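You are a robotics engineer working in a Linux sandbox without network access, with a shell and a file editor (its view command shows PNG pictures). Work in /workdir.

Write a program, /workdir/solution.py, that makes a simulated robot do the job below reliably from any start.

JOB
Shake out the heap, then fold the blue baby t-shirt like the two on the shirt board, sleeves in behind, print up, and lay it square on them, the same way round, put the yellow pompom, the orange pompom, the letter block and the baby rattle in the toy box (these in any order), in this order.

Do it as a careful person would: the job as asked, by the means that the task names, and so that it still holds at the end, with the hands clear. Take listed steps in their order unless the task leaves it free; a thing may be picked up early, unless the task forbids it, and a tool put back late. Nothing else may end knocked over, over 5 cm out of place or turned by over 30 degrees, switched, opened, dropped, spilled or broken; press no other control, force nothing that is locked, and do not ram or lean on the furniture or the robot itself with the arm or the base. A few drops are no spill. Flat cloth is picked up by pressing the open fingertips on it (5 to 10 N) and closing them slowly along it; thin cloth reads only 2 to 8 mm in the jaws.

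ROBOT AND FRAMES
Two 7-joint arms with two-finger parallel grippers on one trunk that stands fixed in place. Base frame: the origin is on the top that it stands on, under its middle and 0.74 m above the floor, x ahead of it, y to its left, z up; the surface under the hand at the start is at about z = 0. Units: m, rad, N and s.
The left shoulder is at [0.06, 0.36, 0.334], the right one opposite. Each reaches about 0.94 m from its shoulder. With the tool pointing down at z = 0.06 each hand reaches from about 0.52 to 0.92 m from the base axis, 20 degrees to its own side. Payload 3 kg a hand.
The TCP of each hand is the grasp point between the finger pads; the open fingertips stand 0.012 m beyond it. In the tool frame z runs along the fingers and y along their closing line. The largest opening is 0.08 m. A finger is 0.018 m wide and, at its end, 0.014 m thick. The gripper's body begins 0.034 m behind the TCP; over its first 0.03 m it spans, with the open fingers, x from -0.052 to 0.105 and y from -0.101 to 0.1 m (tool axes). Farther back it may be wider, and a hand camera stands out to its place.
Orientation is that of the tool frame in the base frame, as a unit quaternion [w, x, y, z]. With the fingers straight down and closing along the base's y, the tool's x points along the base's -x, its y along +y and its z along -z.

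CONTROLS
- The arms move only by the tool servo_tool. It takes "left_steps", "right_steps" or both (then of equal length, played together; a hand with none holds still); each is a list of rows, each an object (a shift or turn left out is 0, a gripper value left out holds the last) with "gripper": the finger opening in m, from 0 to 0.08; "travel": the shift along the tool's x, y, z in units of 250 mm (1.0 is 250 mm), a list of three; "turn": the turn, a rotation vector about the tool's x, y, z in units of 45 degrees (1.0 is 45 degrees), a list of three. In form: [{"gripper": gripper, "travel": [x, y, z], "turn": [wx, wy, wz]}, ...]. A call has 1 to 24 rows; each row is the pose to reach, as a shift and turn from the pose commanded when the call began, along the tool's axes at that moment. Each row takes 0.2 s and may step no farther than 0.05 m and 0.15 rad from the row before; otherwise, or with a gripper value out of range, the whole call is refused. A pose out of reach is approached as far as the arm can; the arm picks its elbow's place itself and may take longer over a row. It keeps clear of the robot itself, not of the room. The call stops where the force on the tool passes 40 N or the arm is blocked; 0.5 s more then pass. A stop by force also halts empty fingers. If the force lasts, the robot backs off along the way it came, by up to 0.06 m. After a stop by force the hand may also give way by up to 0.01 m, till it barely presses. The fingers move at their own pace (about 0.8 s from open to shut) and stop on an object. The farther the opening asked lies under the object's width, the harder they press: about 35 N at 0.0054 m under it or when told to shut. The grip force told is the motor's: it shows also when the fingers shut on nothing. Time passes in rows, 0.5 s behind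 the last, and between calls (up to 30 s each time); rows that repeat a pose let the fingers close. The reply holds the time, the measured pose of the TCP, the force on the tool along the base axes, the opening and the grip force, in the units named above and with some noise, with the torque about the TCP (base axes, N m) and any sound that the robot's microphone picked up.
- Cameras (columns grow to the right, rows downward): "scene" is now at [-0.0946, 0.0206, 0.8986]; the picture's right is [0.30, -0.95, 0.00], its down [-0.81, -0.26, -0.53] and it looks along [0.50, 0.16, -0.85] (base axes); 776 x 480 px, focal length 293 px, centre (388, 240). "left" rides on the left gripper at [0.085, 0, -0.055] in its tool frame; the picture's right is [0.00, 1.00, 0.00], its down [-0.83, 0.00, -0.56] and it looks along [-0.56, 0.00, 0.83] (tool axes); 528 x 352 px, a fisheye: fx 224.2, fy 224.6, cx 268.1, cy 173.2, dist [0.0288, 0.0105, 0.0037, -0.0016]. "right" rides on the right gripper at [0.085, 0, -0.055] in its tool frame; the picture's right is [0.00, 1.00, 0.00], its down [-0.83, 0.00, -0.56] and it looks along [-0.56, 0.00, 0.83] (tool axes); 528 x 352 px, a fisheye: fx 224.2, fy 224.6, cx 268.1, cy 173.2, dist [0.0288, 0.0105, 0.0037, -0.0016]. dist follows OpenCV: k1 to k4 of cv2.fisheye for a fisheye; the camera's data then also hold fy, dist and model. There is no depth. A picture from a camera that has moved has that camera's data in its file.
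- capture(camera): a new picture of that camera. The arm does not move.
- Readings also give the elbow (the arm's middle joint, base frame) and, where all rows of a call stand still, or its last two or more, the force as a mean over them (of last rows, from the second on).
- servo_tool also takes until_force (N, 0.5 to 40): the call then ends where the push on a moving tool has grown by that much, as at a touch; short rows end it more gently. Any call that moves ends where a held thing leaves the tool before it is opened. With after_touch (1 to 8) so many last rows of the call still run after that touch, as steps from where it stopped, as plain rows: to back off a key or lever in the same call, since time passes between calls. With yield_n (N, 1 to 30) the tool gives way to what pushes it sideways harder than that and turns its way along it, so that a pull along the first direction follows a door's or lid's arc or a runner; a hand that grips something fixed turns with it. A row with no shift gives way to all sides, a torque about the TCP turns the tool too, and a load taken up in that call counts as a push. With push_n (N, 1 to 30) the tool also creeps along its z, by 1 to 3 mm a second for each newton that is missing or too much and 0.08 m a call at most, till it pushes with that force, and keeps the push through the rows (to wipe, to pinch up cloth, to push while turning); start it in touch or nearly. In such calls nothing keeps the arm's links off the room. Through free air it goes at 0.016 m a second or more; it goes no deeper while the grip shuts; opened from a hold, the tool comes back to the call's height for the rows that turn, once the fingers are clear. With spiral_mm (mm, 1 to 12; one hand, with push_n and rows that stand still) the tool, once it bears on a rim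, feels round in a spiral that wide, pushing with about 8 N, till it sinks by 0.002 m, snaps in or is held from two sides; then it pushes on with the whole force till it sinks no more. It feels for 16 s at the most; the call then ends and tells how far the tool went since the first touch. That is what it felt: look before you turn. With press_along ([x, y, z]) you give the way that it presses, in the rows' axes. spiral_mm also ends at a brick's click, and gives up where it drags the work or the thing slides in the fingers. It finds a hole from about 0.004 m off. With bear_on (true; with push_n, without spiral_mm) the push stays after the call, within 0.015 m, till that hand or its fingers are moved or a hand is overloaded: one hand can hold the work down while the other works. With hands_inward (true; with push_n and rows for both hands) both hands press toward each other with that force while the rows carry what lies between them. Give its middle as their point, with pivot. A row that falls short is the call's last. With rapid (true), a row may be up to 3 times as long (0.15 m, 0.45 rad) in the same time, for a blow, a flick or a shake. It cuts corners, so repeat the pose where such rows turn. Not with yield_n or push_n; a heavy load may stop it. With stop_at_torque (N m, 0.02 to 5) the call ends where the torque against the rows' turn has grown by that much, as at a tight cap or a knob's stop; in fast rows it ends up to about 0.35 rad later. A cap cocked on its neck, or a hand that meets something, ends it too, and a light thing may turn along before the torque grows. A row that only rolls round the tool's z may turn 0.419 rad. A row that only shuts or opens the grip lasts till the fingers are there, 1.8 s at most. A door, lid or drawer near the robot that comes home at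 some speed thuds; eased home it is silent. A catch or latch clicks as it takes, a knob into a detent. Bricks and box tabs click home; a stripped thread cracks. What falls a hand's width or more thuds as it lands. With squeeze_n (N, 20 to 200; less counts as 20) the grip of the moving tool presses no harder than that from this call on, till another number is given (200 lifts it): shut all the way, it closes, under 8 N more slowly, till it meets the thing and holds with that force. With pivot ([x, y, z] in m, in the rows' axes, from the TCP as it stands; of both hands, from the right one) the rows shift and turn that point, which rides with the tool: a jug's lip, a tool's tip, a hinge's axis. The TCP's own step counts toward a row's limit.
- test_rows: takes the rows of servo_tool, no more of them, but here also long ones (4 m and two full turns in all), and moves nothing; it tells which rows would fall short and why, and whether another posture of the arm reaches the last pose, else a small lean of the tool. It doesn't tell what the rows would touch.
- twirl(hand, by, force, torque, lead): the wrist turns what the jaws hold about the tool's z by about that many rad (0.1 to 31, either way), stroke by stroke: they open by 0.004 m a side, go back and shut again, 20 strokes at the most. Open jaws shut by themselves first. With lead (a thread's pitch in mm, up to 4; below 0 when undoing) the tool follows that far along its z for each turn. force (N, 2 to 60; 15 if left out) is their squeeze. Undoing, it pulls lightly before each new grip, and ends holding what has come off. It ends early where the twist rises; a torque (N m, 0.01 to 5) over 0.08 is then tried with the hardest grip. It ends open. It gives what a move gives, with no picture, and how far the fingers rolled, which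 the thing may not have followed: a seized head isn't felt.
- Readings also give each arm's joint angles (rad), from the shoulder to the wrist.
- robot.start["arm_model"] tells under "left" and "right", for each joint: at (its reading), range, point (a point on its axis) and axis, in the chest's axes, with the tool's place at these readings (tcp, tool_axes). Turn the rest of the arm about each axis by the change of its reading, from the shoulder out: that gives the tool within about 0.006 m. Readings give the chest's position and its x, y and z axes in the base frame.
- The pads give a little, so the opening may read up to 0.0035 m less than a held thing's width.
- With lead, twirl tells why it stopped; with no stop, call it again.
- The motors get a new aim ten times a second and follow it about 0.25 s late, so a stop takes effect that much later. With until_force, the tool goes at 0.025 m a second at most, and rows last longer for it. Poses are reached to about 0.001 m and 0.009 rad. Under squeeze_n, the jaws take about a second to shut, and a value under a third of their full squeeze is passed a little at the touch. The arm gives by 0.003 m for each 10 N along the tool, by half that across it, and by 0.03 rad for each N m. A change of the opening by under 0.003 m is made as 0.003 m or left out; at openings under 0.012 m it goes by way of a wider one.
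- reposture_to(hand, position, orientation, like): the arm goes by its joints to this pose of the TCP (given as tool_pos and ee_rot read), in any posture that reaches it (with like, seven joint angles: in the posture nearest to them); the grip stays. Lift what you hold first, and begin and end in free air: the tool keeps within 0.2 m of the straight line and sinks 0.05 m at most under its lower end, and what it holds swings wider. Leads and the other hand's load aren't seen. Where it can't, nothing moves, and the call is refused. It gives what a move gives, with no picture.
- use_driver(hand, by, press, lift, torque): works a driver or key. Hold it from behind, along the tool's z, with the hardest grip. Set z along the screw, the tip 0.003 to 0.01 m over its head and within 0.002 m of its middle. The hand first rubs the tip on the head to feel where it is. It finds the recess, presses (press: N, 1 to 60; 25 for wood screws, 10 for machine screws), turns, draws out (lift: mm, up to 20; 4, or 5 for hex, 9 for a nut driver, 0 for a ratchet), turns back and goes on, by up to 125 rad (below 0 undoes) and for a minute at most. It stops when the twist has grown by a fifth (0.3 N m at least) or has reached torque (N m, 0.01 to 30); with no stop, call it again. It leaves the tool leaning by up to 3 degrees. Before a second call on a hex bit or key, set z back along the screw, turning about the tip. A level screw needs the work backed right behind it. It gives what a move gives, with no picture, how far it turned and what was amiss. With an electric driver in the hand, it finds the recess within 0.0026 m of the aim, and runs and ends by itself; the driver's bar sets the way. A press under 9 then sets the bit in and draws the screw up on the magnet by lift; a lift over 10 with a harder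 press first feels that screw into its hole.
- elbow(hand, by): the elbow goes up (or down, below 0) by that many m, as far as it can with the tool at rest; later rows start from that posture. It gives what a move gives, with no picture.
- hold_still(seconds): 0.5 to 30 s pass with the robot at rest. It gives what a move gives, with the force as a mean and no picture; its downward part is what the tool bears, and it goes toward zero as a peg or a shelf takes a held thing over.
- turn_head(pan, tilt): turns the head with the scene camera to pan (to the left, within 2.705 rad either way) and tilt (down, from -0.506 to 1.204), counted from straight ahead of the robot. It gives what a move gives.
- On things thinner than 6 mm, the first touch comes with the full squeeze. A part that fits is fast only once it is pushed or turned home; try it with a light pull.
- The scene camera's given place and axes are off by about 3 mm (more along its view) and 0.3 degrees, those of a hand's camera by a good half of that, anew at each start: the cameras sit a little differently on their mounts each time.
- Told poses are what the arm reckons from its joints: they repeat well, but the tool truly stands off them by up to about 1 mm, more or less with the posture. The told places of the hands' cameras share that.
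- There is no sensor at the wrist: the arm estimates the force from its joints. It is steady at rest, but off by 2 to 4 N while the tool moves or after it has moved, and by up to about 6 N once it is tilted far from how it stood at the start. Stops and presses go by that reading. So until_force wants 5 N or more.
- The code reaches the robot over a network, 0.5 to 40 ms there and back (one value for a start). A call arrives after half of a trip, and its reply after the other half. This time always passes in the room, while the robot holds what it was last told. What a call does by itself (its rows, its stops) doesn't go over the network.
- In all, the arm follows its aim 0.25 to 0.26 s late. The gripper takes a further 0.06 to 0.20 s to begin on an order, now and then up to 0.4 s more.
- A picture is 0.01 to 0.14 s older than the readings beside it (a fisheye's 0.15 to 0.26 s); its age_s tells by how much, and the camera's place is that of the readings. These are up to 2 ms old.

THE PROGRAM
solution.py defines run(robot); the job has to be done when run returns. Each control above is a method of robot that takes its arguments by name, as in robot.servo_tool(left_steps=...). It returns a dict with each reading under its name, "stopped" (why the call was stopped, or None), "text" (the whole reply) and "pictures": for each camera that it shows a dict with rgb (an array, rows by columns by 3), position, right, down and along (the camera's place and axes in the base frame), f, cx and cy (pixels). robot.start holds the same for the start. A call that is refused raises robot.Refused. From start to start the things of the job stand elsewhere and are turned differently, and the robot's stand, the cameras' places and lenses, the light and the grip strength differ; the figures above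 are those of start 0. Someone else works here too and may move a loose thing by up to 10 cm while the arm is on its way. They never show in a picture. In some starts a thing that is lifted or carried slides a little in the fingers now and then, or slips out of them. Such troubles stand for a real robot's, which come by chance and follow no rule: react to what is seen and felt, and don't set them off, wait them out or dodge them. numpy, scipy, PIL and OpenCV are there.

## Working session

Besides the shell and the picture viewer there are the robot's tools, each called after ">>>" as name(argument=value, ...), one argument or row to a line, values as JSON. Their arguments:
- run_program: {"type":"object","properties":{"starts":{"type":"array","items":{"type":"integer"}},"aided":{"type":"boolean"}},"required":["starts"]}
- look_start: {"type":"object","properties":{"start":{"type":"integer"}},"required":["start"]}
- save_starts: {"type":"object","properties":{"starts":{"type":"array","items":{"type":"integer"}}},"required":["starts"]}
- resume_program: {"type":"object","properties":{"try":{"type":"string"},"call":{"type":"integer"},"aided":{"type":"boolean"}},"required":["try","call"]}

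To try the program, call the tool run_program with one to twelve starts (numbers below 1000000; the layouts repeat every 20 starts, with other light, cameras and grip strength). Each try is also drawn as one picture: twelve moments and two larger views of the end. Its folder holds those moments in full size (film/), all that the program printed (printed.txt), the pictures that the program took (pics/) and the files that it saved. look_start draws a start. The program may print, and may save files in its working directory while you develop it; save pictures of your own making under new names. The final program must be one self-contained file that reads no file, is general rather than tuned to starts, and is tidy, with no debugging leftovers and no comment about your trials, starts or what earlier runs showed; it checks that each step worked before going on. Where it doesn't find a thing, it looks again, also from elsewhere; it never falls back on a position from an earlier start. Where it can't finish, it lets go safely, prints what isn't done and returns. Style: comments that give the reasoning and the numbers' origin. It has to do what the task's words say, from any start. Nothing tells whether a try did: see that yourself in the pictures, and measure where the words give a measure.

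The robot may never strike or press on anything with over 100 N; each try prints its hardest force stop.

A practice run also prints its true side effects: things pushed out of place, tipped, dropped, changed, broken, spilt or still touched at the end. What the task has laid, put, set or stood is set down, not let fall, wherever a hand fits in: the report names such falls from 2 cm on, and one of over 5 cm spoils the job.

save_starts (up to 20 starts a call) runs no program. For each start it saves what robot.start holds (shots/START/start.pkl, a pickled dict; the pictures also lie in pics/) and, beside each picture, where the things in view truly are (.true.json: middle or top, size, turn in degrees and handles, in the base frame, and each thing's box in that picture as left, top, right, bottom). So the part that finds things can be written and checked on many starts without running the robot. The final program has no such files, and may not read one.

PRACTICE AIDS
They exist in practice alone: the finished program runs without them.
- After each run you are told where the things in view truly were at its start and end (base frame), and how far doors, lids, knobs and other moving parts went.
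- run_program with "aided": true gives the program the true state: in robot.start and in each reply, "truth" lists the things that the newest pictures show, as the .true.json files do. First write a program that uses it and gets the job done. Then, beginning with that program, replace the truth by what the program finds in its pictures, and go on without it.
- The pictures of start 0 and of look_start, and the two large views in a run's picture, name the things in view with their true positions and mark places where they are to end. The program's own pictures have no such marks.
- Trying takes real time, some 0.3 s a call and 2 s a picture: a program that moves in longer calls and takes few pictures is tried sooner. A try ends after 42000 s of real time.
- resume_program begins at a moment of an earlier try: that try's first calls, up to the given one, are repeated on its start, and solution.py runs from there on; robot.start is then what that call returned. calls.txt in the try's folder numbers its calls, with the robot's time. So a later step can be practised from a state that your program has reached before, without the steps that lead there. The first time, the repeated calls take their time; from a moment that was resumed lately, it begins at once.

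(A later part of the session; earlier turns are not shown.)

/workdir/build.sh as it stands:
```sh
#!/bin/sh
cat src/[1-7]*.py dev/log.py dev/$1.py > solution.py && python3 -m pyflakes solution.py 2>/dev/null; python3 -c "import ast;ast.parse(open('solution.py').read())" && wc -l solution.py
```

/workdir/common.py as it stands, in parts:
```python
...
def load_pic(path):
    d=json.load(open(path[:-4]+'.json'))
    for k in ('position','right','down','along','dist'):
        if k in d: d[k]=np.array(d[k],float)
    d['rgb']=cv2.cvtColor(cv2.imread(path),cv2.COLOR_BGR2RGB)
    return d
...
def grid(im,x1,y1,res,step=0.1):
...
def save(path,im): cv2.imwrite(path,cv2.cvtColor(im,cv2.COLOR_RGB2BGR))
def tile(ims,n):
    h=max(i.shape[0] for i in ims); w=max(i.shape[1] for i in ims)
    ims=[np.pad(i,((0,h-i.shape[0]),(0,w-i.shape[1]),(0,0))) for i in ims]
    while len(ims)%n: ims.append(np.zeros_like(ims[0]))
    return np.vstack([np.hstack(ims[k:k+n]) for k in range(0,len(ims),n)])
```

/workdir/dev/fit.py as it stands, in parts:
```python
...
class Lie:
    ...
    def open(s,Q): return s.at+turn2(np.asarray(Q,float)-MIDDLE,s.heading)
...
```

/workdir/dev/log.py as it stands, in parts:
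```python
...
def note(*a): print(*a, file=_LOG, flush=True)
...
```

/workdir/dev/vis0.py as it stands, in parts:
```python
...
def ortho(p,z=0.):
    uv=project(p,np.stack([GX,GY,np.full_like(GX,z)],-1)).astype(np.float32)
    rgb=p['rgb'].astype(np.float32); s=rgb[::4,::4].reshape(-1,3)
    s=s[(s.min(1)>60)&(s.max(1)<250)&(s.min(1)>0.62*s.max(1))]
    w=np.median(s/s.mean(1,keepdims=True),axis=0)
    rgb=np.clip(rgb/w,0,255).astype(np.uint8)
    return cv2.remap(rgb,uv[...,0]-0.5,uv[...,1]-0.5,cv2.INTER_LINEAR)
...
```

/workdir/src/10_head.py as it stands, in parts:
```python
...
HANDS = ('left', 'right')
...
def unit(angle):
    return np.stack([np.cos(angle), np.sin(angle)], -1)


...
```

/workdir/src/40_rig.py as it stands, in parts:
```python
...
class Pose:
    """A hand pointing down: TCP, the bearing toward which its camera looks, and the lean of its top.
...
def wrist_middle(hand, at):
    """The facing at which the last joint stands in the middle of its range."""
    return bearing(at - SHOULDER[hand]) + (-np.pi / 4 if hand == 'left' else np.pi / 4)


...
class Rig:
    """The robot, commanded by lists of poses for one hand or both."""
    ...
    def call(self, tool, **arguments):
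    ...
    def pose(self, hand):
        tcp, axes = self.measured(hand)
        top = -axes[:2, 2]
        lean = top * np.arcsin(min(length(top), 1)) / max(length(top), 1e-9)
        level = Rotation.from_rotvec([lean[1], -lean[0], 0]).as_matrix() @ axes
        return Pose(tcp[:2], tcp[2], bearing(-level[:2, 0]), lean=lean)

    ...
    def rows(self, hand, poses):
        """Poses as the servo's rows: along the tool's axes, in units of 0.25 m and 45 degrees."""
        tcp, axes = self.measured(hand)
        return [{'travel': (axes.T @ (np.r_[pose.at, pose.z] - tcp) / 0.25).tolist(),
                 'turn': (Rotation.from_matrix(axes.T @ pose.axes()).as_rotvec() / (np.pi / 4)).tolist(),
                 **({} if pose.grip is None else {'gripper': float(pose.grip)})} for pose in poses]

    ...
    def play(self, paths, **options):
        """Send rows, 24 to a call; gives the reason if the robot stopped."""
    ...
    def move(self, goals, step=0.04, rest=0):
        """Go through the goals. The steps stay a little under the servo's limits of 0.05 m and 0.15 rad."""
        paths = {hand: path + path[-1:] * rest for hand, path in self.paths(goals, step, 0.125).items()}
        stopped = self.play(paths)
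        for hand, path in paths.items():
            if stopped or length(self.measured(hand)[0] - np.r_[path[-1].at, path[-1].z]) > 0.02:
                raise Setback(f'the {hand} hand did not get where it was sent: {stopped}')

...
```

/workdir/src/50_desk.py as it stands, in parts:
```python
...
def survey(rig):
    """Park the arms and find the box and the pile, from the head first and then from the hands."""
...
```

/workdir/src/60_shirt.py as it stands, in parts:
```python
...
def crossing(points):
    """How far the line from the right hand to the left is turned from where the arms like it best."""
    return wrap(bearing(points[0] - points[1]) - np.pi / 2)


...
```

View /workdir/runs/010_start12/film.png

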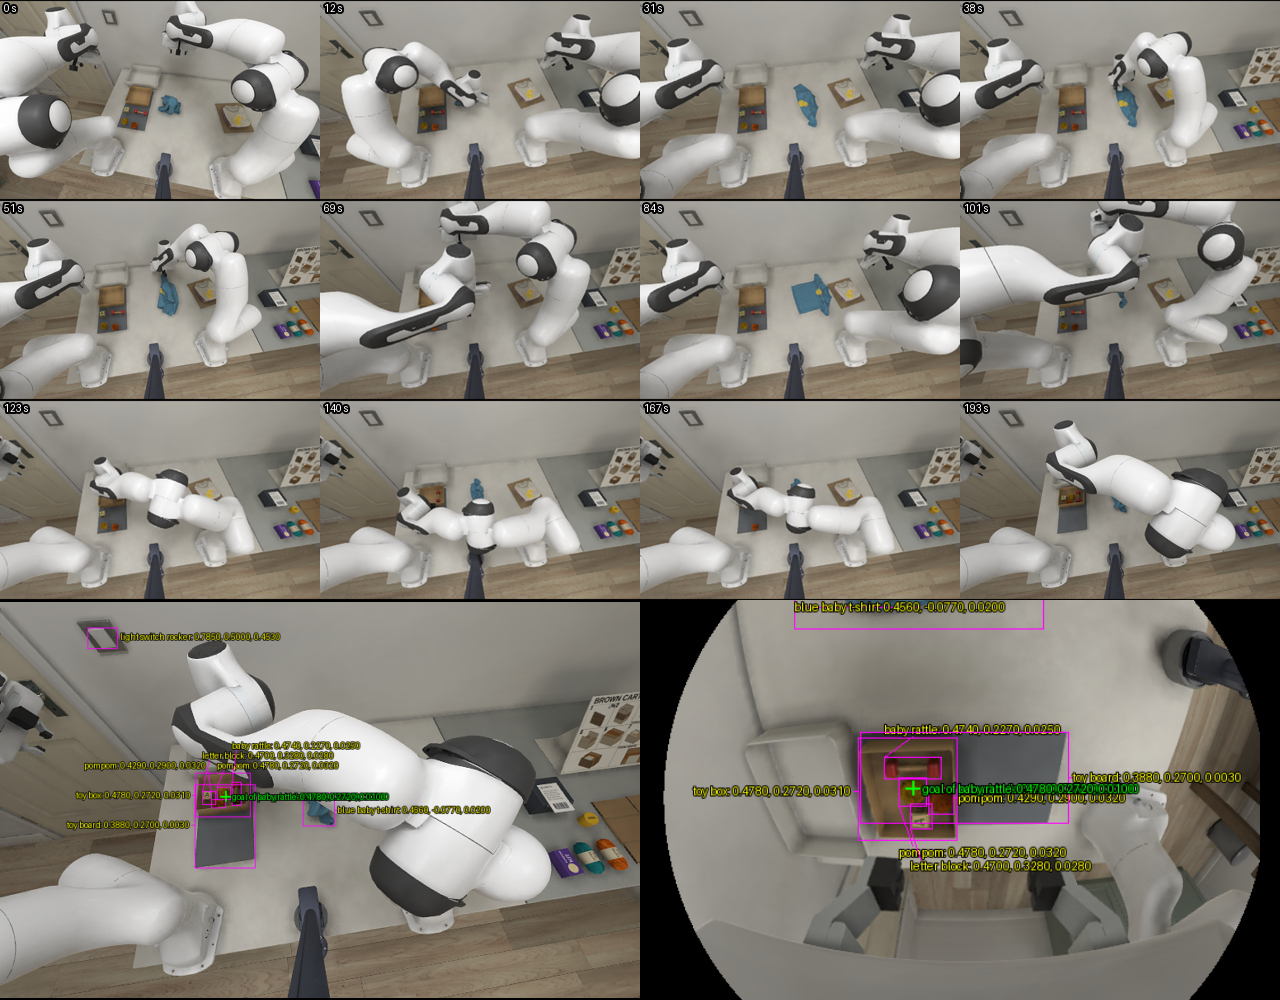

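```bash
cd /workdir; cat dev/e5.py; ls runs/008_start0 runs/008_start1; head -c 2500 runs/008_start0/log.txt; echo; grep -h 'test:' runs/010_start*/log.txt | cut -c1-260 | sed 's/ *#[0-9]* //' | sort | uniq -c | sort -rn | head -30; python3 -c "
import pickle;s=pickle.load(open('shots/0/start.pkl','rb'));print(s['arm_model']);print(s.keys())"
```

```text
def run(robot):
    g=Rig(robot)
    g.move({'left':Pose((0.35,0.35),0.3,-0.8,0.04),'right':Pose((0.38,-0.4),0.3,0.6,0.04)})
    note(g.state['left_elbow'],g.state['right_elbow'],g.state['left_joint angles'],g.state['right_joint angles'])
    Rig.call=_call
    if LANE==0:
      for sep in (0.19,0.22):
        for lean in (0,0.2):
          for c in ((0.42,0.08),(0.42,-0.08),(0.42,-0.25),(0.3,-0.08),(0.56,-0.08)):
            out=''
            for a in np.radians(np.arange(-15,196,15)):
                u=unit(a); c=np.array(c)
                G={'left':[Pose(c+u*sep/2,z,a+np.pi,lean=u*lean) for z in (0.2,0.015)],'right':[Pose(c-u*sep/2,z,a,lean=-u*lean) for z in (0.2,0.015)]}
                out+='o' if g.reaches(G) else '.'
            note(sep,lean,c,out)
    if LANE==1:
      for r in (0.19,0.21,0.23,0.25,0.27):
        for z in (0.012,0.07):
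          out=''
          for face in (np.pi/2,-np.pi/2,0,np.pi):
            for lean in (0,0.1,0.2,0.3,0.45):
                d=-0.2; at=SHOULDER['right']+unit(d)*r
                out+='o' if g.reaches({'right':[Pose(at+unit(d)*0.2,0.25,d+face),Pose(at,z,d+face,lean=unit(d)*lean)]}) else '.'
            out+=' '
          note(r,z,out)
      for at in ((0.19,0.07),(0.19,0.2),(0.2,0.31),(0.24,0.36),(0.34,0.34),(0.45,0.32),(0.52,0.31),(0.55,0.35)):
        out=''
        for h in HANDS:
          for f in np.radians(np.arange(-180,180,45)):
            out+='o' if g.reaches({h:[Pose(at,0.15,f),Pose(at,0.028,f)]}) else '.'
          out+=' '
        note(at,out)
      g.move({'right':Pose((0.38,-0.4),0.3,-1.3)}); g.move({'right':Pose((0.38,-0.4),0.3,3.2)})
      note(g.pose('right').facing,g.state['right_joint angles'])
      g.grip({'right':0}); note(g.opening('right'),g.state['right_grip_force'],g.state['t'])
runs/008_start0:
calls.txt
film
film.png
log.txt
pics
printed.txt
solution.py

runs/008_start1:
calls.txt
film
film.png
log.txt
pics
printed.txt
solution.py
   #1 [7s t=3.3] 10 l:[0.35,0.35,0.3] Fz-0 w39.9 g0 r:[0.381,-0.399,0.3] Fz1 w39.9 g0 
[-0.117, 0.378, 0.608] [-0.082, -0.4251, 0.6209] [0.079, -0.829, -0.044, 2.873, -0.038, 1.096, -0.731] [0.243, -0.731, -0.358, 2.784, -0.271, 1.073, -0.496]
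0.19 0 [0.42 0.08] .oooooooooo..o.
0.19 0 [ 0.42 -0.08] .ooooooooo.....
0.19 0 [ 0.42 -0.25] .....oo...o....
0.19 0 [ 0.3  -0.08] ooooooooooo....
0.19 0 [ 0.56 -0.08] .oooooooooo..o.
0.19 0.2 [0.42 0.08] ooooooooooooooo
0.19 0.2 [ 0.42 -0.08] ooooooooooooooo
0.19 0.2 [ 0.42 -0.25] .....oooooooooo
0.19 0.2 [ 0.3  -0.08] o.o....oooooooo
0.19 0.2 [ 0.56 -0.08] oooooooooooooo.
0.22 0 [0.42 0.08] ooooooooooooo..
0.22 0 [ 0.42 -0.08] ooooooooooooo..
0.22 0 [ 0.42 -0.25] oo...ooooo.....
0.22 0 [ 0.3  -0.08] ooooooooooooo..
0.22 0 [ 0.56 -0.08] ooooooooooo....
0.22 0.2 [0.42 0.08] ooooooooooooooo
0.22 0.2 [ 0.42 -0.08] ooooooooooooooo
0.22 0.2 [ 0.42 -0.25] .....oooooooooo
0.22 0.2 [ 0.3  -0.08] o......oooooooo
0.22 0.2 [ 0.56 -0.08] .ooooooooooooo.

      4 test: right hand would fall short: row 2, 3, 4, 5, 6 (row 2: the arm would meet the robot's body; short by 0.16 m and 0.227 rad; another posture of the arm reaches the last pose)
      4 test: right hand would fall short: row 2, 3, 4, 5, 6 (row 2: the arm would meet the robot's body; short by 0.14 m and 0.192 rad; another posture of the arm reaches the last pose)
      1 test: left hand would fall short: row 3, 4, 5 (row 3: the arm is stretched; short by 0.064 m and 0.419 rad; no clear posture reaches the last pose from here)
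      1 test: left hand would fall short: row 2, 3, 4 (row 2: the arm would meet the other arm; short by 0.26 m and 0.524 rad; no clear posture reaches the last pose from here; it does with the tool turned by [-0.244, 0.105, 0.0] rad about the 
      1 test: left hand would fall short: row 2, 3, 4 (row 2: the arm would meet the other arm; short by 0.252 m and 0.07 rad; another posture of the arm reaches the last pose)
      1 test: left hand would fall short: row 2, 3, 4 (row 2: the arm would meet the other arm; short by 0.24 m and 0.367 rad; no clear posture reaches the last pose from here)
      1 test: left hand would fall short: row 2, 3, 4 (row 2: the arm would meet the other arm; short by 0.226 m and 0.436 rad; another posture of the arm reaches the last pose)
      1 test: left hand would fall short: row 2, 3, 4 (row 2: the arm would meet the other arm; short by 0.221 m and 0.105 rad; another posture of the arm reaches the last pose)
      1 test: left hand would fall short: row 2, 3, 4 (row 2: the arm would meet the other arm; short by 0.206 m and 0.175 rad; no clear posture reaches the last pose from here; it does with the tool turned by [-0.192, -0.489, 0.0] rad about th
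      1 test: left hand would fall short: row 2, 3, 4 (row 2: the arm would meet the other arm; short by 0.198 m and 0.244 rad; another posture of the arm reaches the last pose)
      1 test: left hand would fall short: row 2, 3, 4 (row 2: the arm would meet the other arm; short by 0.188 m and 0.279 rad; another posture of the arm reaches the last pose)
      1 test: left hand would fall short: row 2, 3, 4 (row 2: the arm would meet the other arm; short by 0.171 m and 0.454 rad; another posture of the arm reaches the last pose)
      1 test: left hand would fall short: row 2, 3, 4 (row 2: the arm would meet the other arm; short by 0.17 m and 0.157 rad; no clear posture reaches the last pose from here; it does with the tool turned by [0.192, -0.489, 0.0] rad about the 
      1 test: left hand would fall short: row 2, 3, 4 (row 2: the arm would meet the other arm; short by 0.164 m and 0.489 rad; another posture of the arm reaches the last pose)
      1 test: left hand would fall short: row 2, 3, 4 (row 2: the arm would meet the other arm; short by 0.16 m and 0.314 rad; another posture of the arm reaches the last pose)
      1 test: left hand would fall short: row 2, 3, 4 (row 2: the arm would meet the other arm; short by 0.151 m and 0.227 rad; no clear posture reaches the last pose from here; it does with the tool turned by [0.157, -0.209, 0.0] rad about the
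      1 test: left hand would fall short: row 2, 3, 4 (row 2: the arm would meet the other arm; short by 0.149 m and 0.052 rad; another posture of the arm reaches the last pose)
      1 test: left hand would fall short: row 2, 3, 4 (row 2: the arm would meet the other arm; short by 0.147 m and 0.489 rad; another posture of the arm reaches the last pose)
      1 test: left hand would fall short: row 2, 3, 4 (row 2: the arm would meet the other arm; short by 0.147 m and 0.314 rad; another posture of the arm reaches the last pose)
      1 test: left hand would fall short: row 2, 3, 4 (row 2: the arm would meet the other arm; short by 0.143 m and 0.175 rad; another posture of the arm reaches the last pose)
      1 test: left hand would fall short: row 2, 3, 4 (row 2: the arm would meet the other arm; short by 0.138 m and 0.297 rad; no clear posture reaches the last pose from here; it does with the tool turned by [0.209, -0.157, 0.0] rad about the
      1 test: left hand would fall short: row 2, 3, 4 (row 2: the arm would meet the other arm; short by 0.137 m and 0.401 rad; another posture of the arm reaches the last pose)
      1 test: left hand would fall short: row 2, 3, 4 (row 2: the arm would meet the other arm; short by 0.137 m and 0.349 rad; another posture of the arm reaches the last pose)
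      1 test: left hand would fall short: row 2, 3, 4 (row 2: the arm would meet the other arm; short by 0.129 m and 0.052 rad; another posture of the arm reaches the last pose)
      1 test: left hand would fall short: row 2, 3, 4 (row 2: the arm would meet the other arm; short by 0.105 m and 0.122 rad; another posture of the arm reaches the last pose)
      1 test: left hand would fall short: row 2, 3, 4 (row 2: the arm would meet the other arm; short by 0.098 m and 0.175 rad; no clear posture reaches the last pose from here; it does with the tool turned by [0.157, -0.209, 0.0] rad about the
      1 test: left hand would fall short: row 2, 3, 4 (row 2: the arm would meet the other arm; short by 0.087 m and 0.157 rad; no clear posture reaches the last pose from here; it does with the tool turned by [0.262, -0.017, 0.0] rad about the
      1 test: left hand would fall short: row 2, 3, 4 (row 2: the arm would meet the other arm; short by 0.075 m and 0.209 rad; another posture of the arm reaches the last pose)
      1 test: left hand would fall short: row 2, 3, 4 (row 2: the arm would meet the other arm; short by 0.075 m and 0.157 rad; another posture of the arm reaches the last pose)
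      1 test: left hand would fall short: row 2, 3, 4 (row 2: the arm would meet the other arm; short by 0.07 m and 0.244 rad; another posture of the arm reaches the last pose)
{'left': {'at': [-0.14486, -0.38956, 0.01169, 2.52392, 0.00506, 1.00636, -0.13701], 'range': [[-2.86234, 2.86234], [-1.72788, 1.72788], [-2.86234, 2.86234], [0.10472, 3.03687], [-2.86234, 2.86234], [-0.57596, 3.12414], [-3.64774, 2.07694]], 'point': [[0.06, 0.36, 0.0], [0.06, 0.36, 0.0], [-0.0588, 0.3427, 0.2924], [0.0169, 0.3527, 0.3237], [0.3822, 0.4026, 0.1883], [0.3822, 0.4026, 0.1883], [0.4695, 0.4146, 0.0813]], 'axis': [[0.0, 0.0, -1.0], [-0.1443, 0.9895, 0.0], [0.3758, 0.0548, -0.9251], [-0.1336, 0.991, 0.0044], [-0.8374, -0.1153, 0.5343], [-0.1362, 0.9907, 0.0002], [-0.0008, -0.0003, 1.0]], 'slides': [False, False, False, False, False, False, False], 'tcp': [0.4695, 0.4147, -0.0187], 'tool_axes': [[-1.0, 0.0004, -0.0008], [0.0004, 1.0, 0.0003], [0.0008, 0.0003, -1.0]]}, 'right': {'at': [0.50353, 0.03142, 0.07889, 1.99613, -0.00262, 1.11387, 0.58364], 'range': [[-2.86234, 2.86234], [-1.72788, 1.72788], [-2.86234, 2.86234], [0.10472, 3.03687], [-2.86234, 2.86234], [-0.57596, 3.12414], [-3.64774, 2.07694]], 'point': [[0.06, -0.36, 0.0], [0.06, -0.36, 0.0], [0.0687, -0.3552, 0.3159], [0.1375, -0.3099, 0.3133], [0.4556, -0.1001, 0.218], [0.4556, -0.1001, 0.218], [0.5291, -0.0516, 0.1111]], 'axis': [[0.0, 0.0, 1.0], [-0.4826, 0.8759, 0.0], [0.0275, 0.0151, 0.9995], [-0.55, 0.8352, 0.0025], [0.749, 0.4946, -0.4409], [-0.551, 0.8345, 0.0001], [0.0003, 0.0003, -1.0]], 'slides': [False, False, False, False, False, False, False], 'tcp': [0.5291, -0.0515, 0.0111], 'tool_axes': [[-1.0, 0.0, -0.0003], [0.0, 1.0, 0.0003], [0.0003, 0.0003, -1.0]]}}
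dict_keys(['stopped', 'text', 't', 'left_tool_pos', 'left_ee_rot', 'left_force', 'left_ft_torque', 'left_gripper_width', 'left_grip_force', 'left_joint angles', 'left_elbow', 'right_tool_pos', 'right_ee_rot', 'right_force', 'right_ft_torque', 'right_gripper_width', 'right_grip_force', 'right_joint angles', 'right_elbow', 'chest position', 'chest axes', 'head pan, tilt', 'pictures', 'arm_model'])
```

```bash
cd /workdir; cat > sheet.py <<'E'
# contact sheet of a run's pictures as top views: sheet.py out.png run/start[:first-last][:cams] ...
import sys,glob,re,os; from common import *
out=sys.argv[1]; ims=[]; RES=float(os.environ.get('RES',0.0022)); N=int(os.environ.get('N',5)); Z=float(os.environ.get('Z',0.004))
x0,x1,y0,y1=map(float,os.environ.get('BOX','0.12,0.78,-0.55,0.2').split(','))
for a in sys.argv[2:]:
    p=a.split(':'); lo,hi=(map(int,p[1].split('-')) if len(p)>1 and p[1] else (1,999)); cams=p[2].split(',') if len(p)>2 else ['scene']
    for f in sorted(glob.glob(f'runs/{p[0]}/pics/*.png')):
        m=re.match(r'(\d+)_(\w+)\.png',os.path.basename(f))
        if lo<=int(m[1])<=hi and m[2] in cams:
            P=load_pic(f)
            im=cv2.resize(P['rgb'],None,fx=float(os.environ['RAW']),fy=float(os.environ['RAW']),interpolation=cv2.INTER_AREA) if 'RAW' in os.environ else grid(ortho(P,x0,x1,y0,y1,Z,RES),x1,y1,RES)
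            cv2.putText(im,f'{p[0][1:].replace("_start","s")} {m[1]}{m[2][0]}',(45,im.shape[0]-6),0,0.5,(255,255,0),1); ims.append(im)
save(out,tile(ims,N)); print(len(ims))
E
N=6 RES=0.0026 python3 sheet.py pics/a.png 010_start3:6-215 010_start8:6-190; N=6 RES=0.0026 python3 sheet.py pics/b.png 010_start0:6-215 010_start9:6-215 010_start13:6-190
```

```text
21
34
```

View /workdir/pics/a.png

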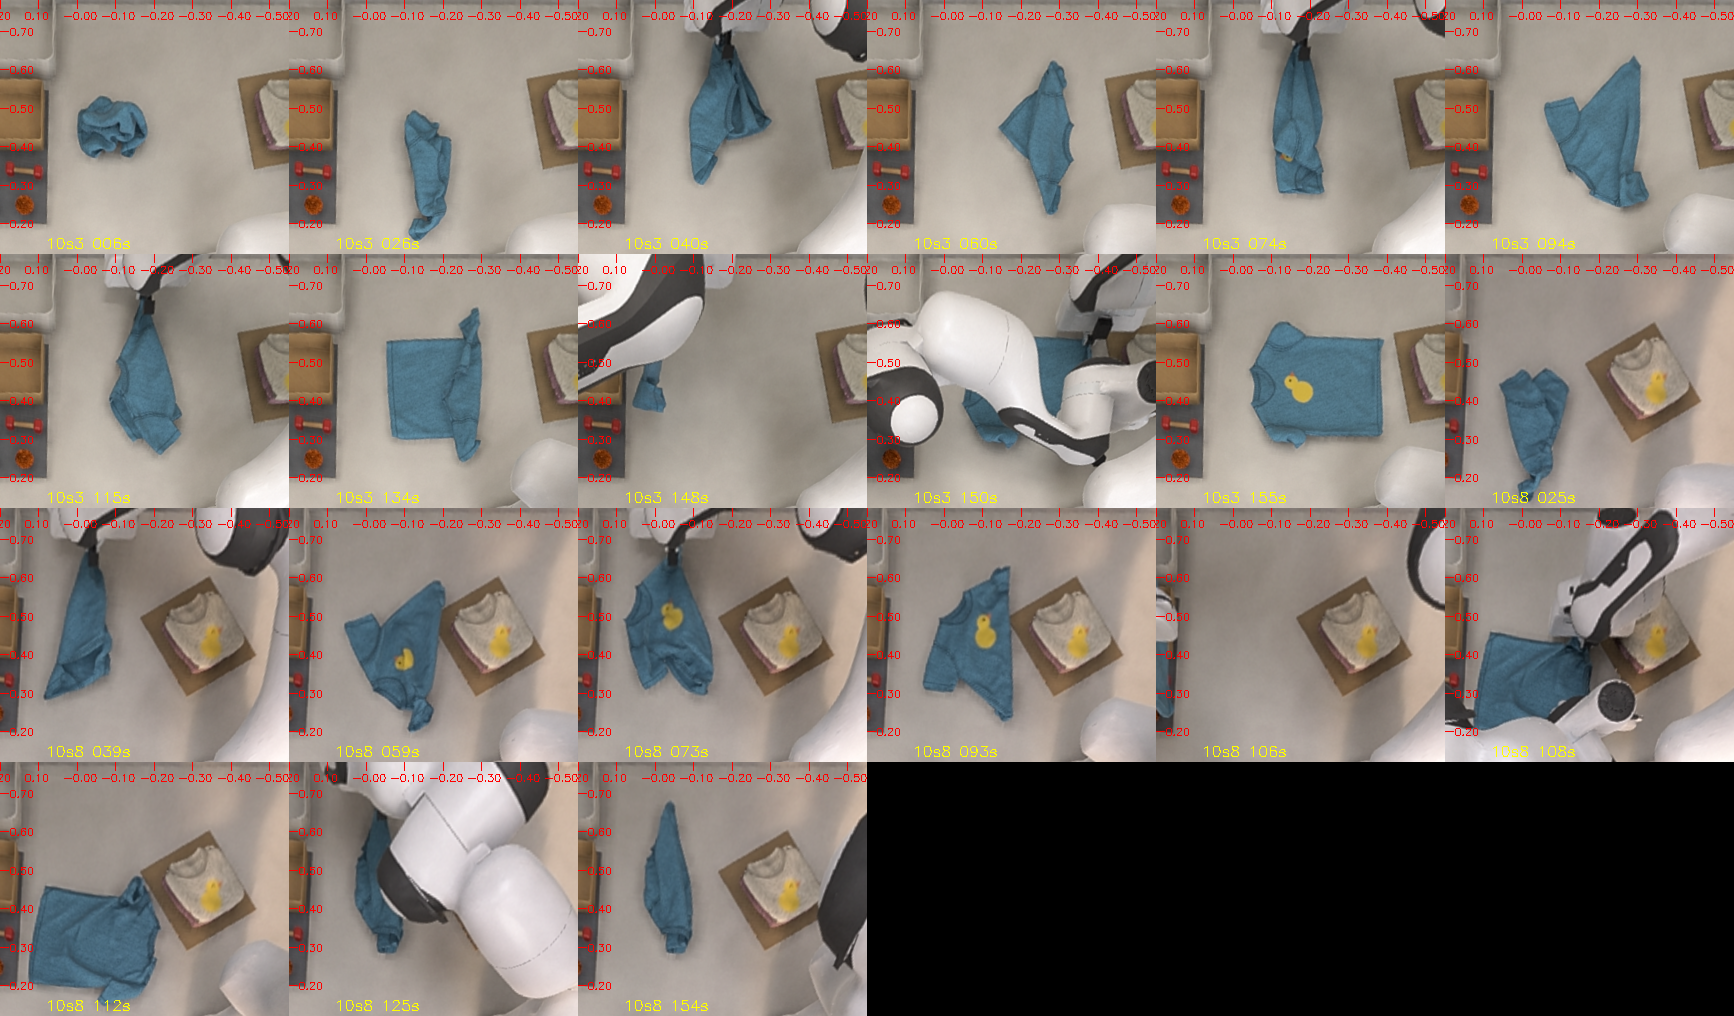

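View /workdir/pics/b.png

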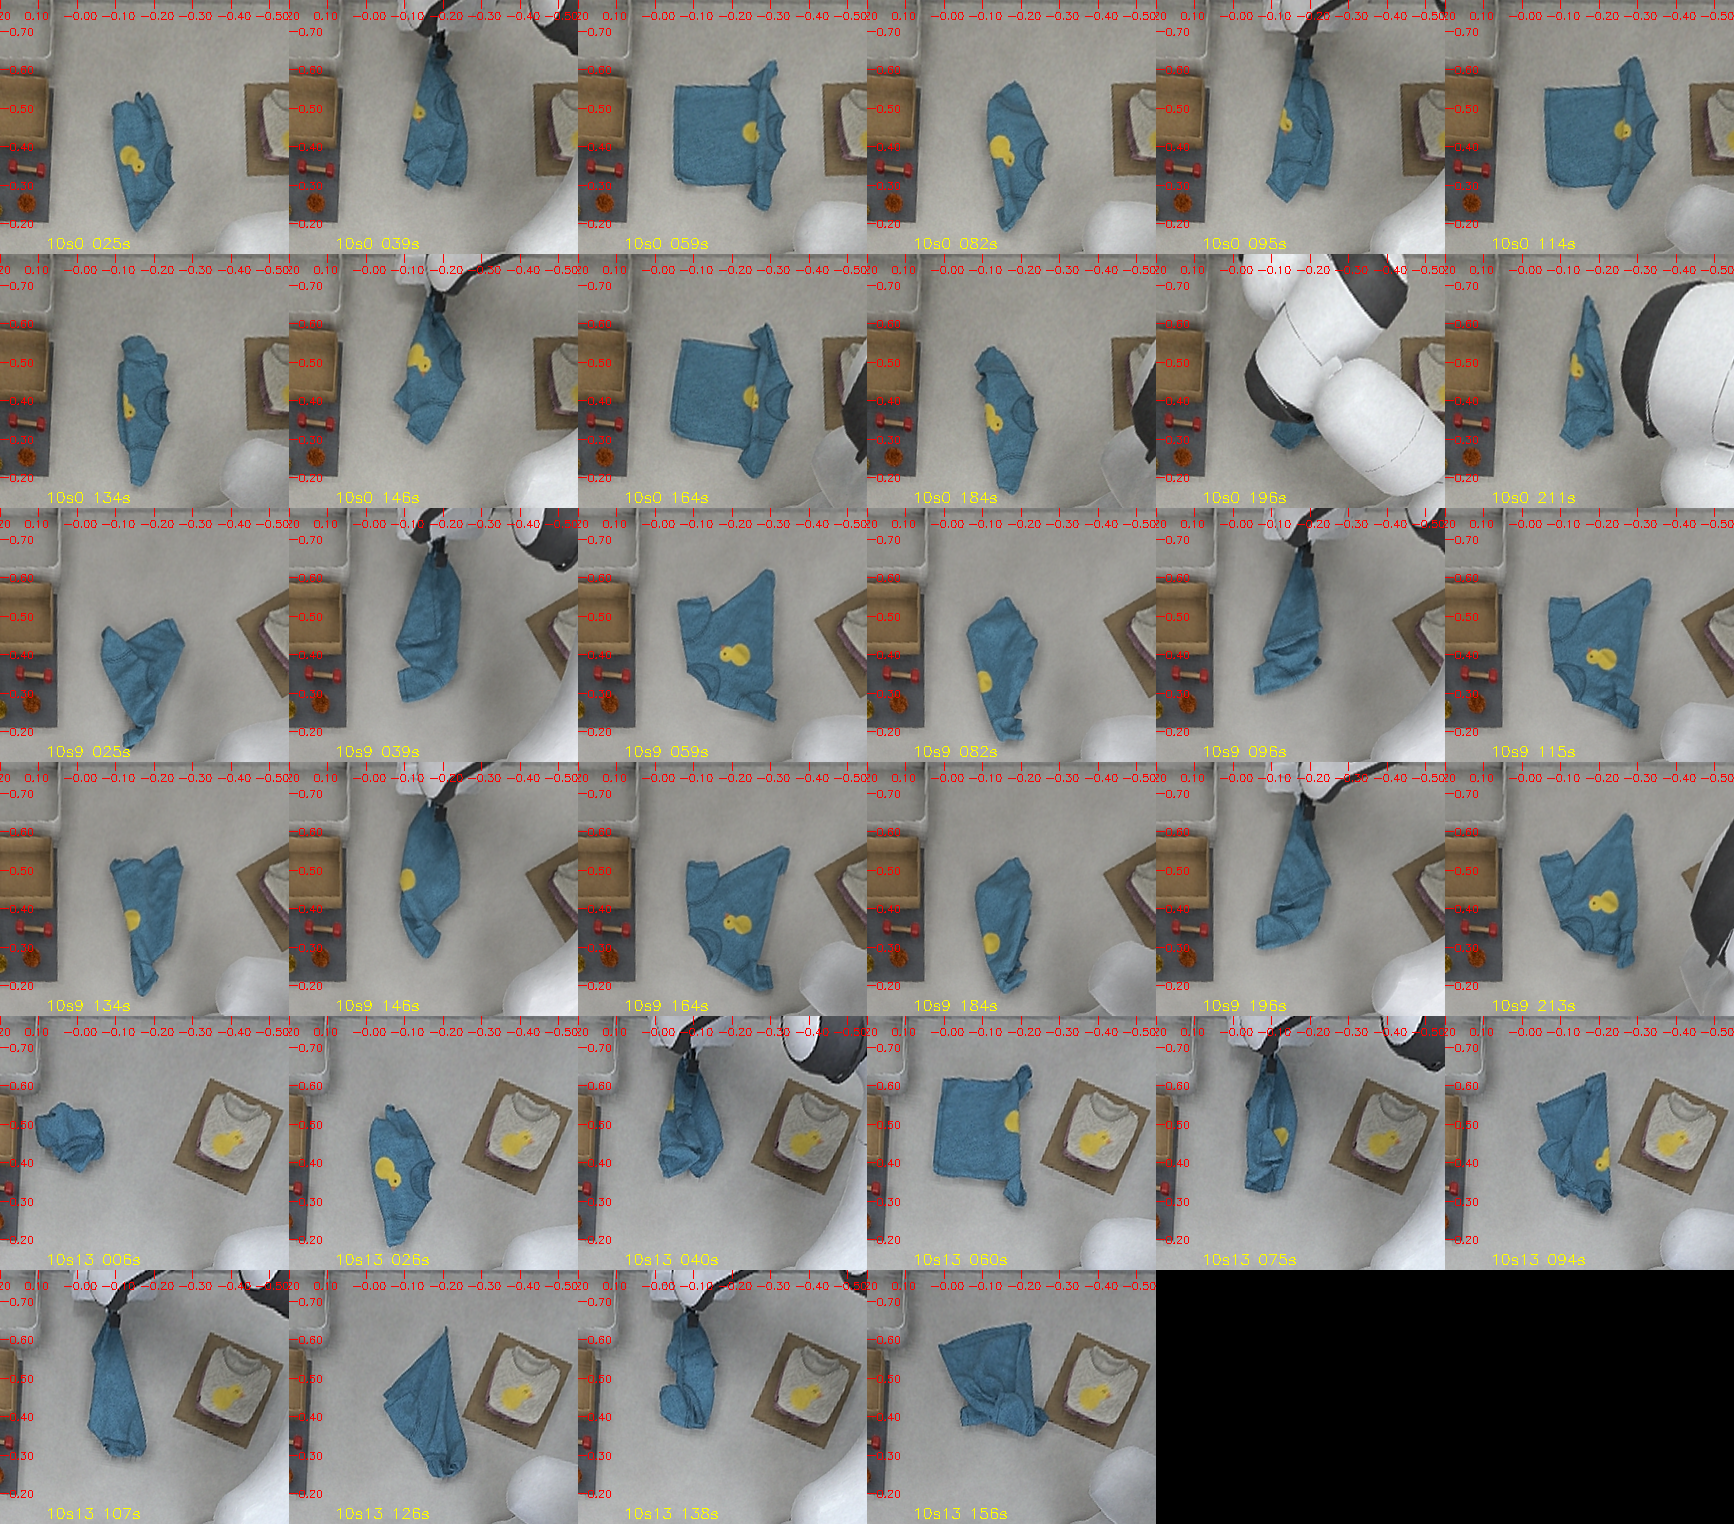

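```bash
cd /workdir; cat > dev/e8.py <<'E'
def run(robot):
    g=Rig(robot); d=survey(g); Rig.call=_call
    rng=np.random.default_rng(LANE); F=open('data.jsonl','w')
    J=lambda p:[*p.at.round(4).tolist(),round(p.z,4),round(p.facing,4),*p.lean.round(4).tolist()]
    def test(G):
        paths=g.paths(G,0.15,0.4)
        return g.call('test_rows',**{h+'_steps':g.rows(h,paths[h][:24]) for h in paths})['text'],len(paths[next(iter(paths))])
    def pair():
        c=rng.uniform((0.28,-0.38),(0.58,0.12)); z=rng.choice([0.015,rng.uniform(0.03,0.45)],p=[0.3,0.7]); a=np.pi/2+rng.uniform(-1.9,1.9); u=unit(a)
        sep=rng.uniform(0.18,0.25); sp=rng.choice([0,rng.uniform(0,0.45)],p=[0.3,0.7]); sl=rng.choice([0,rng.uniform(0,0.4)])
        return {'left':Pose(c+u*sep/2,z,a+np.pi,lean=u*sp+(0,sl)),'right':Pose(c-u*sep/2,z,a,lean=-u*sp-(0,sl))}
    N={'left':Pose((0.42,0.1),0.3,-np.pi/2),'right':Pose((0.42,-0.22),0.3,np.pi/2)}
    t0=time.time()
    if LANE<4:
        g.move(N)
        while time.time()-t0<420:
            G=pair(); t,n=test(G); F.write(json.dumps({'kind':'pair','G':{h:J(G[h]) for h in G},'text':t,'n':n})+'\n'); F.flush()
        while time.time()-t0<900:
            G=pair()
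            if G['left'].z<0.12 or max(p.at[0]+0.3*max(p.lean[0],0) for p in G.values())>d.wall-0.15 or abs(crossing(np.array([G['left'].at,G['right'].at])))<0.8: continue
            t,n=test(G); g.play(g.paths(G,0.04,0.125)); s=g.state
            F.write(json.dumps({'kind':'real','G':{h:J(G[h]) for h in G},'text':t,'n':n,'reply':s['text'],'stopped':s['stopped'],'got':{h:J(g.pose(h)) for h in G},'q':{h:list(s[h+'_joint angles']) for h in G},'elbow':{h:list(s[h+'_elbow']) for h in G}})+'\n'); F.flush()
            for _ in range(3):
                try: g.move(N); break
                except Setback: note('stuck',g.state['text'][:400])
    else:
        h=HANDS[LANE-4]; g.move({h:Pose((0.42,-0.05 if h=='left' else -0.2),0.3,-0.8 if h=='left' else 0.8)})
        while time.time()-t0<850:
            at=rng.uniform((0.12,-0.6),(0.75,0.15)); 
            if rng.random()<0.5: at[0]=rng.uniform(0.12,0.35)
            p=Pose(at,rng.choice([0.015,rng.uniform(0.03,0.5)]),wrist_middle(h,at)+rng.uniform(-2.8,2.8),lean=rng.choice([0,rng.uniform(0,0.45)])*unit(rng.uniform(0,7)))
            t,n=test({h:p}); F.write(json.dumps({'kind':'one','G':{h:J(p)},'text':t,'n':n})+'\n'); F.flush()
E
./build.sh e8
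```

```text
1333 solution.py
```

>>> run_program(
  starts=[0,1,2,3,4,5],
  aided=true,
)

```text
start 0: the program ran to its end; ended at 203 s after 1052 calls; force stops 0; side effects: none; picture: runs/011_start0/film.png
truly, at the start (base frame, m): blue baby t-shirt middle [0.462, -0.074, 0.03], its own corners (two of the hem, then the upper outer ends) [[0.477, -0.103, 0.001], [0.414, -0.128, 0.002], [0.385, -0.109, 0.001], [0.524, -0.022, 0.001]], the middle of its top edge [0.426, -0.087, 0.034], 22% lying open; pompom middle [0.229, 0.216, 0.028], turned 178.0 degrees; toy box top [0.472, 0.168, 0.01], turned -92.0 degrees; pompom middle [0.245, 0.13, 0.028], turned -92.0 degrees; letter block middle [0.339, 0.235, 0.024], turned -84.0 degrees; baby rattle middle [0.335, 0.131, 0.021], turned -98.0 degrees; light switch rocker middle [0.786, 0.4, 0.453], turned to 7.0 degrees (shut -7.0, open 7.0); toy box middle [0.472, 0.168, 0.031], turned -92.0 degrees; toy board middle [0.382, 0.171, 0.003], turned -92.0 degrees; sewing tub middle [0.678, 0.201, 0.035], turned -90.0 degrees
truly, at the end (base frame, m): blue baby t-shirt middle [0.462, -0.074, 0.03], its own corners (two of the hem, then the upper outer ends) [[0.477, -0.103, 0.001], [0.414, -0.128, 0.002], [0.385, -0.109, 0.001], [0.524, -0.022, 0.001]], the middle of its top edge [0.426, -0.087, 0.034], 22% lying open; pompom middle [0.229, 0.216, 0.028], turned 178.0 degrees; toy box top [0.472, 0.168, 0.01], turned -92.0 degrees; pompom middle [0.245, 0.13, 0.028], turned -92.0 degrees; letter block middle [0.339, 0.235, 0.024], turned -84.0 degrees; baby rattle middle [0.335, 0.131, 0.021], turned -98.0 degrees; toy box middle [0.472, 0.168, 0.031], turned -92.0 degrees; toy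 board middle [0.382, 0.171, 0.003], turned -92.0 degrees; sewing tub middle [0.678, 0.201, 0.035], turned -90.0 degrees; folded baby t-shirt middle [0.449, -0.544, 0.036], turned -87.0 degrees; folded baby t-shirt middle [0.456, -0.542, 0.016], turned -89.0 degrees; shirt board middle [0.453, -0.541, 0.003], turned -88.0 degrees
truly, parts that move: light switch rocker turns from -7 (shut) to 7 (open) degrees: 7 at the start, 7 to 7 on the way, 7 at the end

start 1: the program ran to its end; ended at 213 s after 1064 calls; force stops 0; side effects: none; picture: runs/011_start1/film.png
truly, at the start (base frame, m): blue baby t-shirt middle [0.462, -0.074, 0.03], its own corners (two of the hem, then the upper outer ends) [[0.477, -0.103, 0.001], [0.414, -0.128, 0.002], [0.385, -0.109, 0.001], [0.524, -0.021, 0.001]], the middle of its top edge [0.426, -0.087, 0.034], 22% lying open; pompom middle [0.246, 0.216, 0.028], turned -87.0 degrees; toy box top [0.474, 0.176, 0.01], turned -87.0 degrees; pompom middle [0.251, 0.121, 0.028], turned -87.0 degrees; letter block middle [0.336, 0.232, 0.024], turned -79.0 degrees; baby rattle middle [0.341, 0.128, 0.021], turned -93.0 degrees; toy box middle [0.474, 0.176, 0.031], turned -87.0 degrees; sewing tub middle [0.679, 0.18, 0.035], turned -90.0 degrees; light switch rocker middle [0.785, 0.4, 0.453], turned to 7.0 degrees (shut -7.0, open 7.0); toy board middle [0.384, 0.172, 0.003], turned -87.0 degrees
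truly, at the end (base frame, m): blue baby t-shirt middle [0.462, -0.074, 0.03], its own corners (two of the hem, then the upper outer ends) [[0.477, -0.103, 0.001], [0.414, -0.128, 0.002], [0.385, -0.109, 0.001], [0.524, -0.021, 0.001]], the middle of its top edge [0.426, -0.087, 0.034], 22% lying open; pompom middle [0.246, 0.216, 0.028], turned -87.0 degrees; toy box top [0.474, 0.176, 0.01], turned -87.0 degrees; pompom middle [0.251, 0.121, 0.028], turned -87.0 degrees; letter block middle [0.336, 0.232, 0.024], turned -79.0 degrees; baby rattle middle [0.341, 0.128, 0.021], turned -93.0 degrees; toy box middle [0.474, 0.176, 0.031], turned -87.0 degrees; toy board middle [0.384, 0.172, 0.003], turned -87.0 degrees; folded baby t-shirt middle [0.463, -0.451, 0.036], turned -98.0 degrees; folded baby t-shirt middle [0.468, -0.457, 0.016], turned -100.0 degrees; shirt board middle [0.467, -0.449, 0.003], turned -99.0 degrees; sewing tub middle [0.679, 0.18, 0.035], turned -90.0 degrees
truly, parts that move: light switch rocker turns from -7 (shut) to 7 (open) degrees: 7 at the start, 7 to 7 on the way, 7 at the end

start 2: the program ran to its end; ended at 237 s after 1056 calls; force stops 0; side effects: none; picture: runs/011_start2/film.png
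truly, at the start (base frame, m): blue baby t-shirt middle [0.416, 0.024, 0.034], its own corners (two of the hem, then the upper outer ends) [[0.455, -0.024, 0.002], [0.44, 0.005, 0.002], [0.467, 0.103, 0.006], [0.326, -0.014, 0.001]], the middle of its top edge [0.373, 0.103, 0.007], 23% lying open; pompom middle [0.204, 0.305, 0.028], turned -90.0 degrees; toy box top [0.429, 0.255, 0.01], turned -90.0 degrees; pompom middle [0.204, 0.21, 0.028], turned -90.0 degrees; letter block middle [0.294, 0.317, 0.024], turned -82.0 degrees; baby rattle middle [0.278, 0.227, 0.021], turned 83.0 degrees; sewing tub middle [0.629, 0.28, 0.035], turned -90.0 degrees; toy board middle [0.339, 0.255, 0.003], turned -90.0 degrees; toy box middle [0.429, 0.255, 0.031], turned -90.0 degrees; light switch rocker middle [0.735, 0.5, 0.453], turned to 7.0 degrees (shut -7.0, open 7.0)
truly, at the end (base frame, m): blue baby t-shirt middle [0.416, 0.024, 0.034], its own corners (two of the hem, then the upper outer ends) [[0.455, -0.024, 0.002], [0.44, 0.005, 0.002], [0.467, 0.103, 0.006], [0.326, -0.014, 0.001]], the middle of its top edge [0.373, 0.103, 0.007], 23% lying open; pompom middle [0.204, 0.305, 0.028], turned -90.0 degrees; toy box top [0.429, 0.255, 0.01], turned -90.0 degrees; pompom middle [0.204, 0.21, 0.028], turned -90.0 degrees; letter block middle [0.294, 0.317, 0.024], turned -82.0 degrees; baby rattle middle [0.278, 0.227, 0.021], turned 83.0 degrees; folded baby t-shirt middle [0.387, -0.342, 0.036], turned -85.0 degrees; folded baby t-shirt middle [0.394, -0.339, 0.016], turned -87.0 degrees; shirt board middle [0.391, -0.34, 0.003], turned -86.0 degrees; toy box middle [0.429, 0.255, 0.031], turned -90.0 degrees; toy board middle [0.339, 0.255, 0.003], turned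 -90.0 degrees; sewing tub middle [0.629, 0.28, 0.035], turned -90.0 degrees
truly, parts that move: light switch rocker turns from -7 (shut) to 7 (open) degrees: 7 at the start, 7 to 7 on the way, 7 at the end

start 3: the program ran to its end; ended at 219 s after 1095 calls; force stops 0; side effects: none; picture: runs/011_start3/film.png
truly, at the start (base frame, m): blue baby t-shirt middle [0.446, -0.085, 0.03], its own corners (two of the hem, then the upper outer ends) [[0.431, -0.057, 0.001], [0.494, -0.032, 0.002], [0.523, -0.051, 0.001], [0.384, -0.138, 0.002]], the middle of its top edge [0.482, -0.073, 0.034], 22% lying open; pompom middle [0.243, 0.236, 0.028], turned -91.0 degrees; toy box top [0.467, 0.184, 0.01], turned -91.0 degrees; pompom middle [0.242, 0.141, 0.028], turned -91.0 degrees; letter block middle [0.333, 0.248, 0.024], turned -83.0 degrees; baby rattle middle [0.332, 0.144, 0.021], turned -97.0 degrees; toy box middle [0.467, 0.184, 0.031], turned -91.0 degrees; sewing tub middle [0.677, 0.201, 0.035], turned -90.0 degrees; toy board middle [0.377, 0.185, 0.003], turned -91.0 degrees; light switch rocker middle [0.785, 0.4, 0.453], turned to 7.0 degrees (shut -7.0, open 7.0)
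truly, at the end (base frame, m): blue baby t-shirt middle [0.446, -0.085, 0.03], its own corners (two of the hem, then the upper outer ends) [[0.431, -0.057, 0.001], [0.494, -0.032, 0.002], [0.523, -0.051, 0.001], [0.384, -0.138, 0.002]], the middle of its top edge [0.482, -0.073, 0.034], 22% lying open; pompom middle [0.243, 0.236, 0.028], turned -91.0 degrees; toy box top [0.467, 0.184, 0.01], turned -91.0 degrees; pompom middle [0.242, 0.141, 0.028], turned -91.0 degrees; letter block middle [0.333, 0.248, 0.024], turned -83.0 degrees; baby rattle middle [0.332, 0.144, 0.021], turned -97.0 degrees; toy box middle [0.467, 0.184, 0.031], turned -91.0 degrees; toy board middle [0.377, 0.185, 0.003], turned -91.0 degrees; sewing tub middle [0.677, 0.201, 0.035], turned -90.0 degrees; folded baby t-shirt middle [0.483, -0.539, 0.036], turned -79.0 degrees; folded baby t-shirt middle [0.489, -0.532, 0.016], turned -80.0 degrees; shirt board middle [0.486, -0.536, 0.003], turned -79.0 degrees
truly, parts that move: light switch rocker turns from -7 (shut) to 7 (open) degrees: 7 at the start, 7 to 7 on the way, 7 at the end

start 4: the program ran to its end; ended at 37 s after 1098 calls; force stops 0; side effects: none; picture: runs/011_start4/film.png
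truly, at the start (base frame, m): blue baby t-shirt middle [0.446, -0.086, 0.03], its own corners (two of the hem, then the upper outer ends) [[0.431, -0.057, 0.001], [0.494, -0.032, 0.002], [0.523, -0.051, 0.001], [0.384, -0.138, 0.002]], the middle of its top edge [0.482, -0.073, 0.034], 22% lying open; pompom middle [0.228, 0.243, 0.028], turned -15.0 degrees; toy box top [0.469, 0.186, 0.01], turned -87.0 degrees; pompom middle [0.258, 0.12, 0.028], turned 9.0 degrees; letter block middle [0.331, 0.242, 0.024], turned -79.0 degrees; baby rattle middle [0.336, 0.138, 0.021], turned -93.0 degrees; light switch rocker middle [0.786, 0.4, 0.453], turned to 7.0 degrees (shut -7.0, open 7.0); sewing tub middle [0.679, 0.18, 0.035], turned -90.0 degrees; toy box middle [0.469, 0.186, 0.031], turned -87.0 degrees; toy board middle [0.379, 0.182, 0.003], turned -87.0 degrees
truly, at the end (base frame, m): blue baby t-shirt middle [0.446, -0.086, 0.03], its own corners (two of the hem, then the upper outer ends) [[0.431, -0.057, 0.001], [0.494, -0.032, 0.002], [0.523, -0.051, 0.001], [0.384, -0.138, 0.002]], the middle of its top edge [0.482, -0.073, 0.034], 22% lying open; pompom middle [0.228, 0.243, 0.028], turned -15.0 degrees; toy box top [0.469, 0.186, 0.01], turned -87.0 degrees; pompom middle [0.258, 0.12, 0.028], turned 9.0 degrees; letter block middle [0.331, 0.242, 0.024], turned -79.0 degrees; baby rattle middle [0.336, 0.138, 0.021], turned -93.0 degrees; folded baby t-shirt middle [0.47, -0.411, 0.036], turned -87.0 degrees; folded baby t-shirt middle [0.478, -0.409, 0.016], turned -88.0 degrees; shirt board middle [0.474, -0.408, 0.003], turned -88.0 degrees; toy box middle [0.469, 0.186, 0.031], turned -87.0 degrees; toy board middle [0.379, 0.182, 0.003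], turned -87.0 degrees; sewing tub middle [0.679, 0.18, 0.035], turned -90.0 degrees
truly, parts that move: light switch rocker turns from -7 (shut) to 7 (open) degrees: 7 at the start, 7 to 7 on the way, 7 at the end

start 5: the program ran to its end; ended at 44 s after 1997 calls; force stops 0; side effects: none; picture: runs/011_start5/film.png
truly, at the start (base frame, m): blue baby t-shirt middle [0.416, -0.076, 0.034], its own corners (two of the hem, then the upper outer ends) [[0.455, -0.124, 0.002], [0.44, -0.095, 0.002], [0.467, 0.002, 0.006], [0.326, -0.114, 0.001]], the middle of its top edge [0.373, 0.003, 0.007], 23% lying open; pompom middle [0.197, 0.217, 0.028], turned -95.0 degrees; toy box top [0.416, 0.146, 0.01], turned -95.0 degrees; pompom middle [0.194, 0.131, 0.028], turned -85.0 degrees; letter block middle [0.288, 0.22, 0.024], turned -87.0 degrees; baby rattle middle [0.278, 0.117, 0.021], turned -101.0 degrees; light switch rocker middle [0.736, 0.4, 0.453], turned to 7.0 degrees (shut -7.0, open 7.0); toy box middle [0.416, 0.146, 0.031], turned -95.0 degrees; sewing tub middle [0.629, 0.18, 0.035], turned -90.0 degrees; toy board middle [0.327, 0.154, 0.003], turned -95.0 degrees
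truly, at the end (base frame, m): blue baby t-shirt middle [0.416, -0.076, 0.034], its own corners (two of the hem, then the upper outer ends) [[0.455, -0.124, 0.002], [0.44, -0.095, 0.002], [0.467, 0.002, 0.006], [0.326, -0.114, 0.001]], the middle of its top edge [0.373, 0.003, 0.007], 23% lying open; pompom middle [0.197, 0.217, 0.028], turned -95.0 degrees; toy box top [0.416, 0.146, 0.01], turned -95.0 degrees; pompom middle [0.194, 0.131, 0.028], turned -85.0 degrees; letter block middle [0.288, 0.22, 0.024], turned -87.0 degrees; baby rattle middle [0.278, 0.117, 0.021], turned -101.0 degrees; toy box middle [0.416, 0.146, 0.031], turned -95.0 degrees; toy board middle [0.327, 0.154, 0.003], turned -95.0 degrees; light switch rocker middle [0.736, 0.4, 0.453], turned to 7.0 degrees (shut -7.0, open 7.0); sewing tub middle [0.629, 0.18, 0.035], turned -90.0 degrees; folded baby t-shirt middle [0.427, -0.523, 0.036], turned -94.0 degrees; folded baby t-shirt middle [0.432, -0.527, 0.016], turned -96.0 degrees; shirt board middle [0.431, -0.521, 0.003], turned -95.0 degrees
truly, parts that move: light switch rocker turns from -7 (shut) to 7 (open) degrees: 7 at the start, 7 to 7 on the way, 7 at the end
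```

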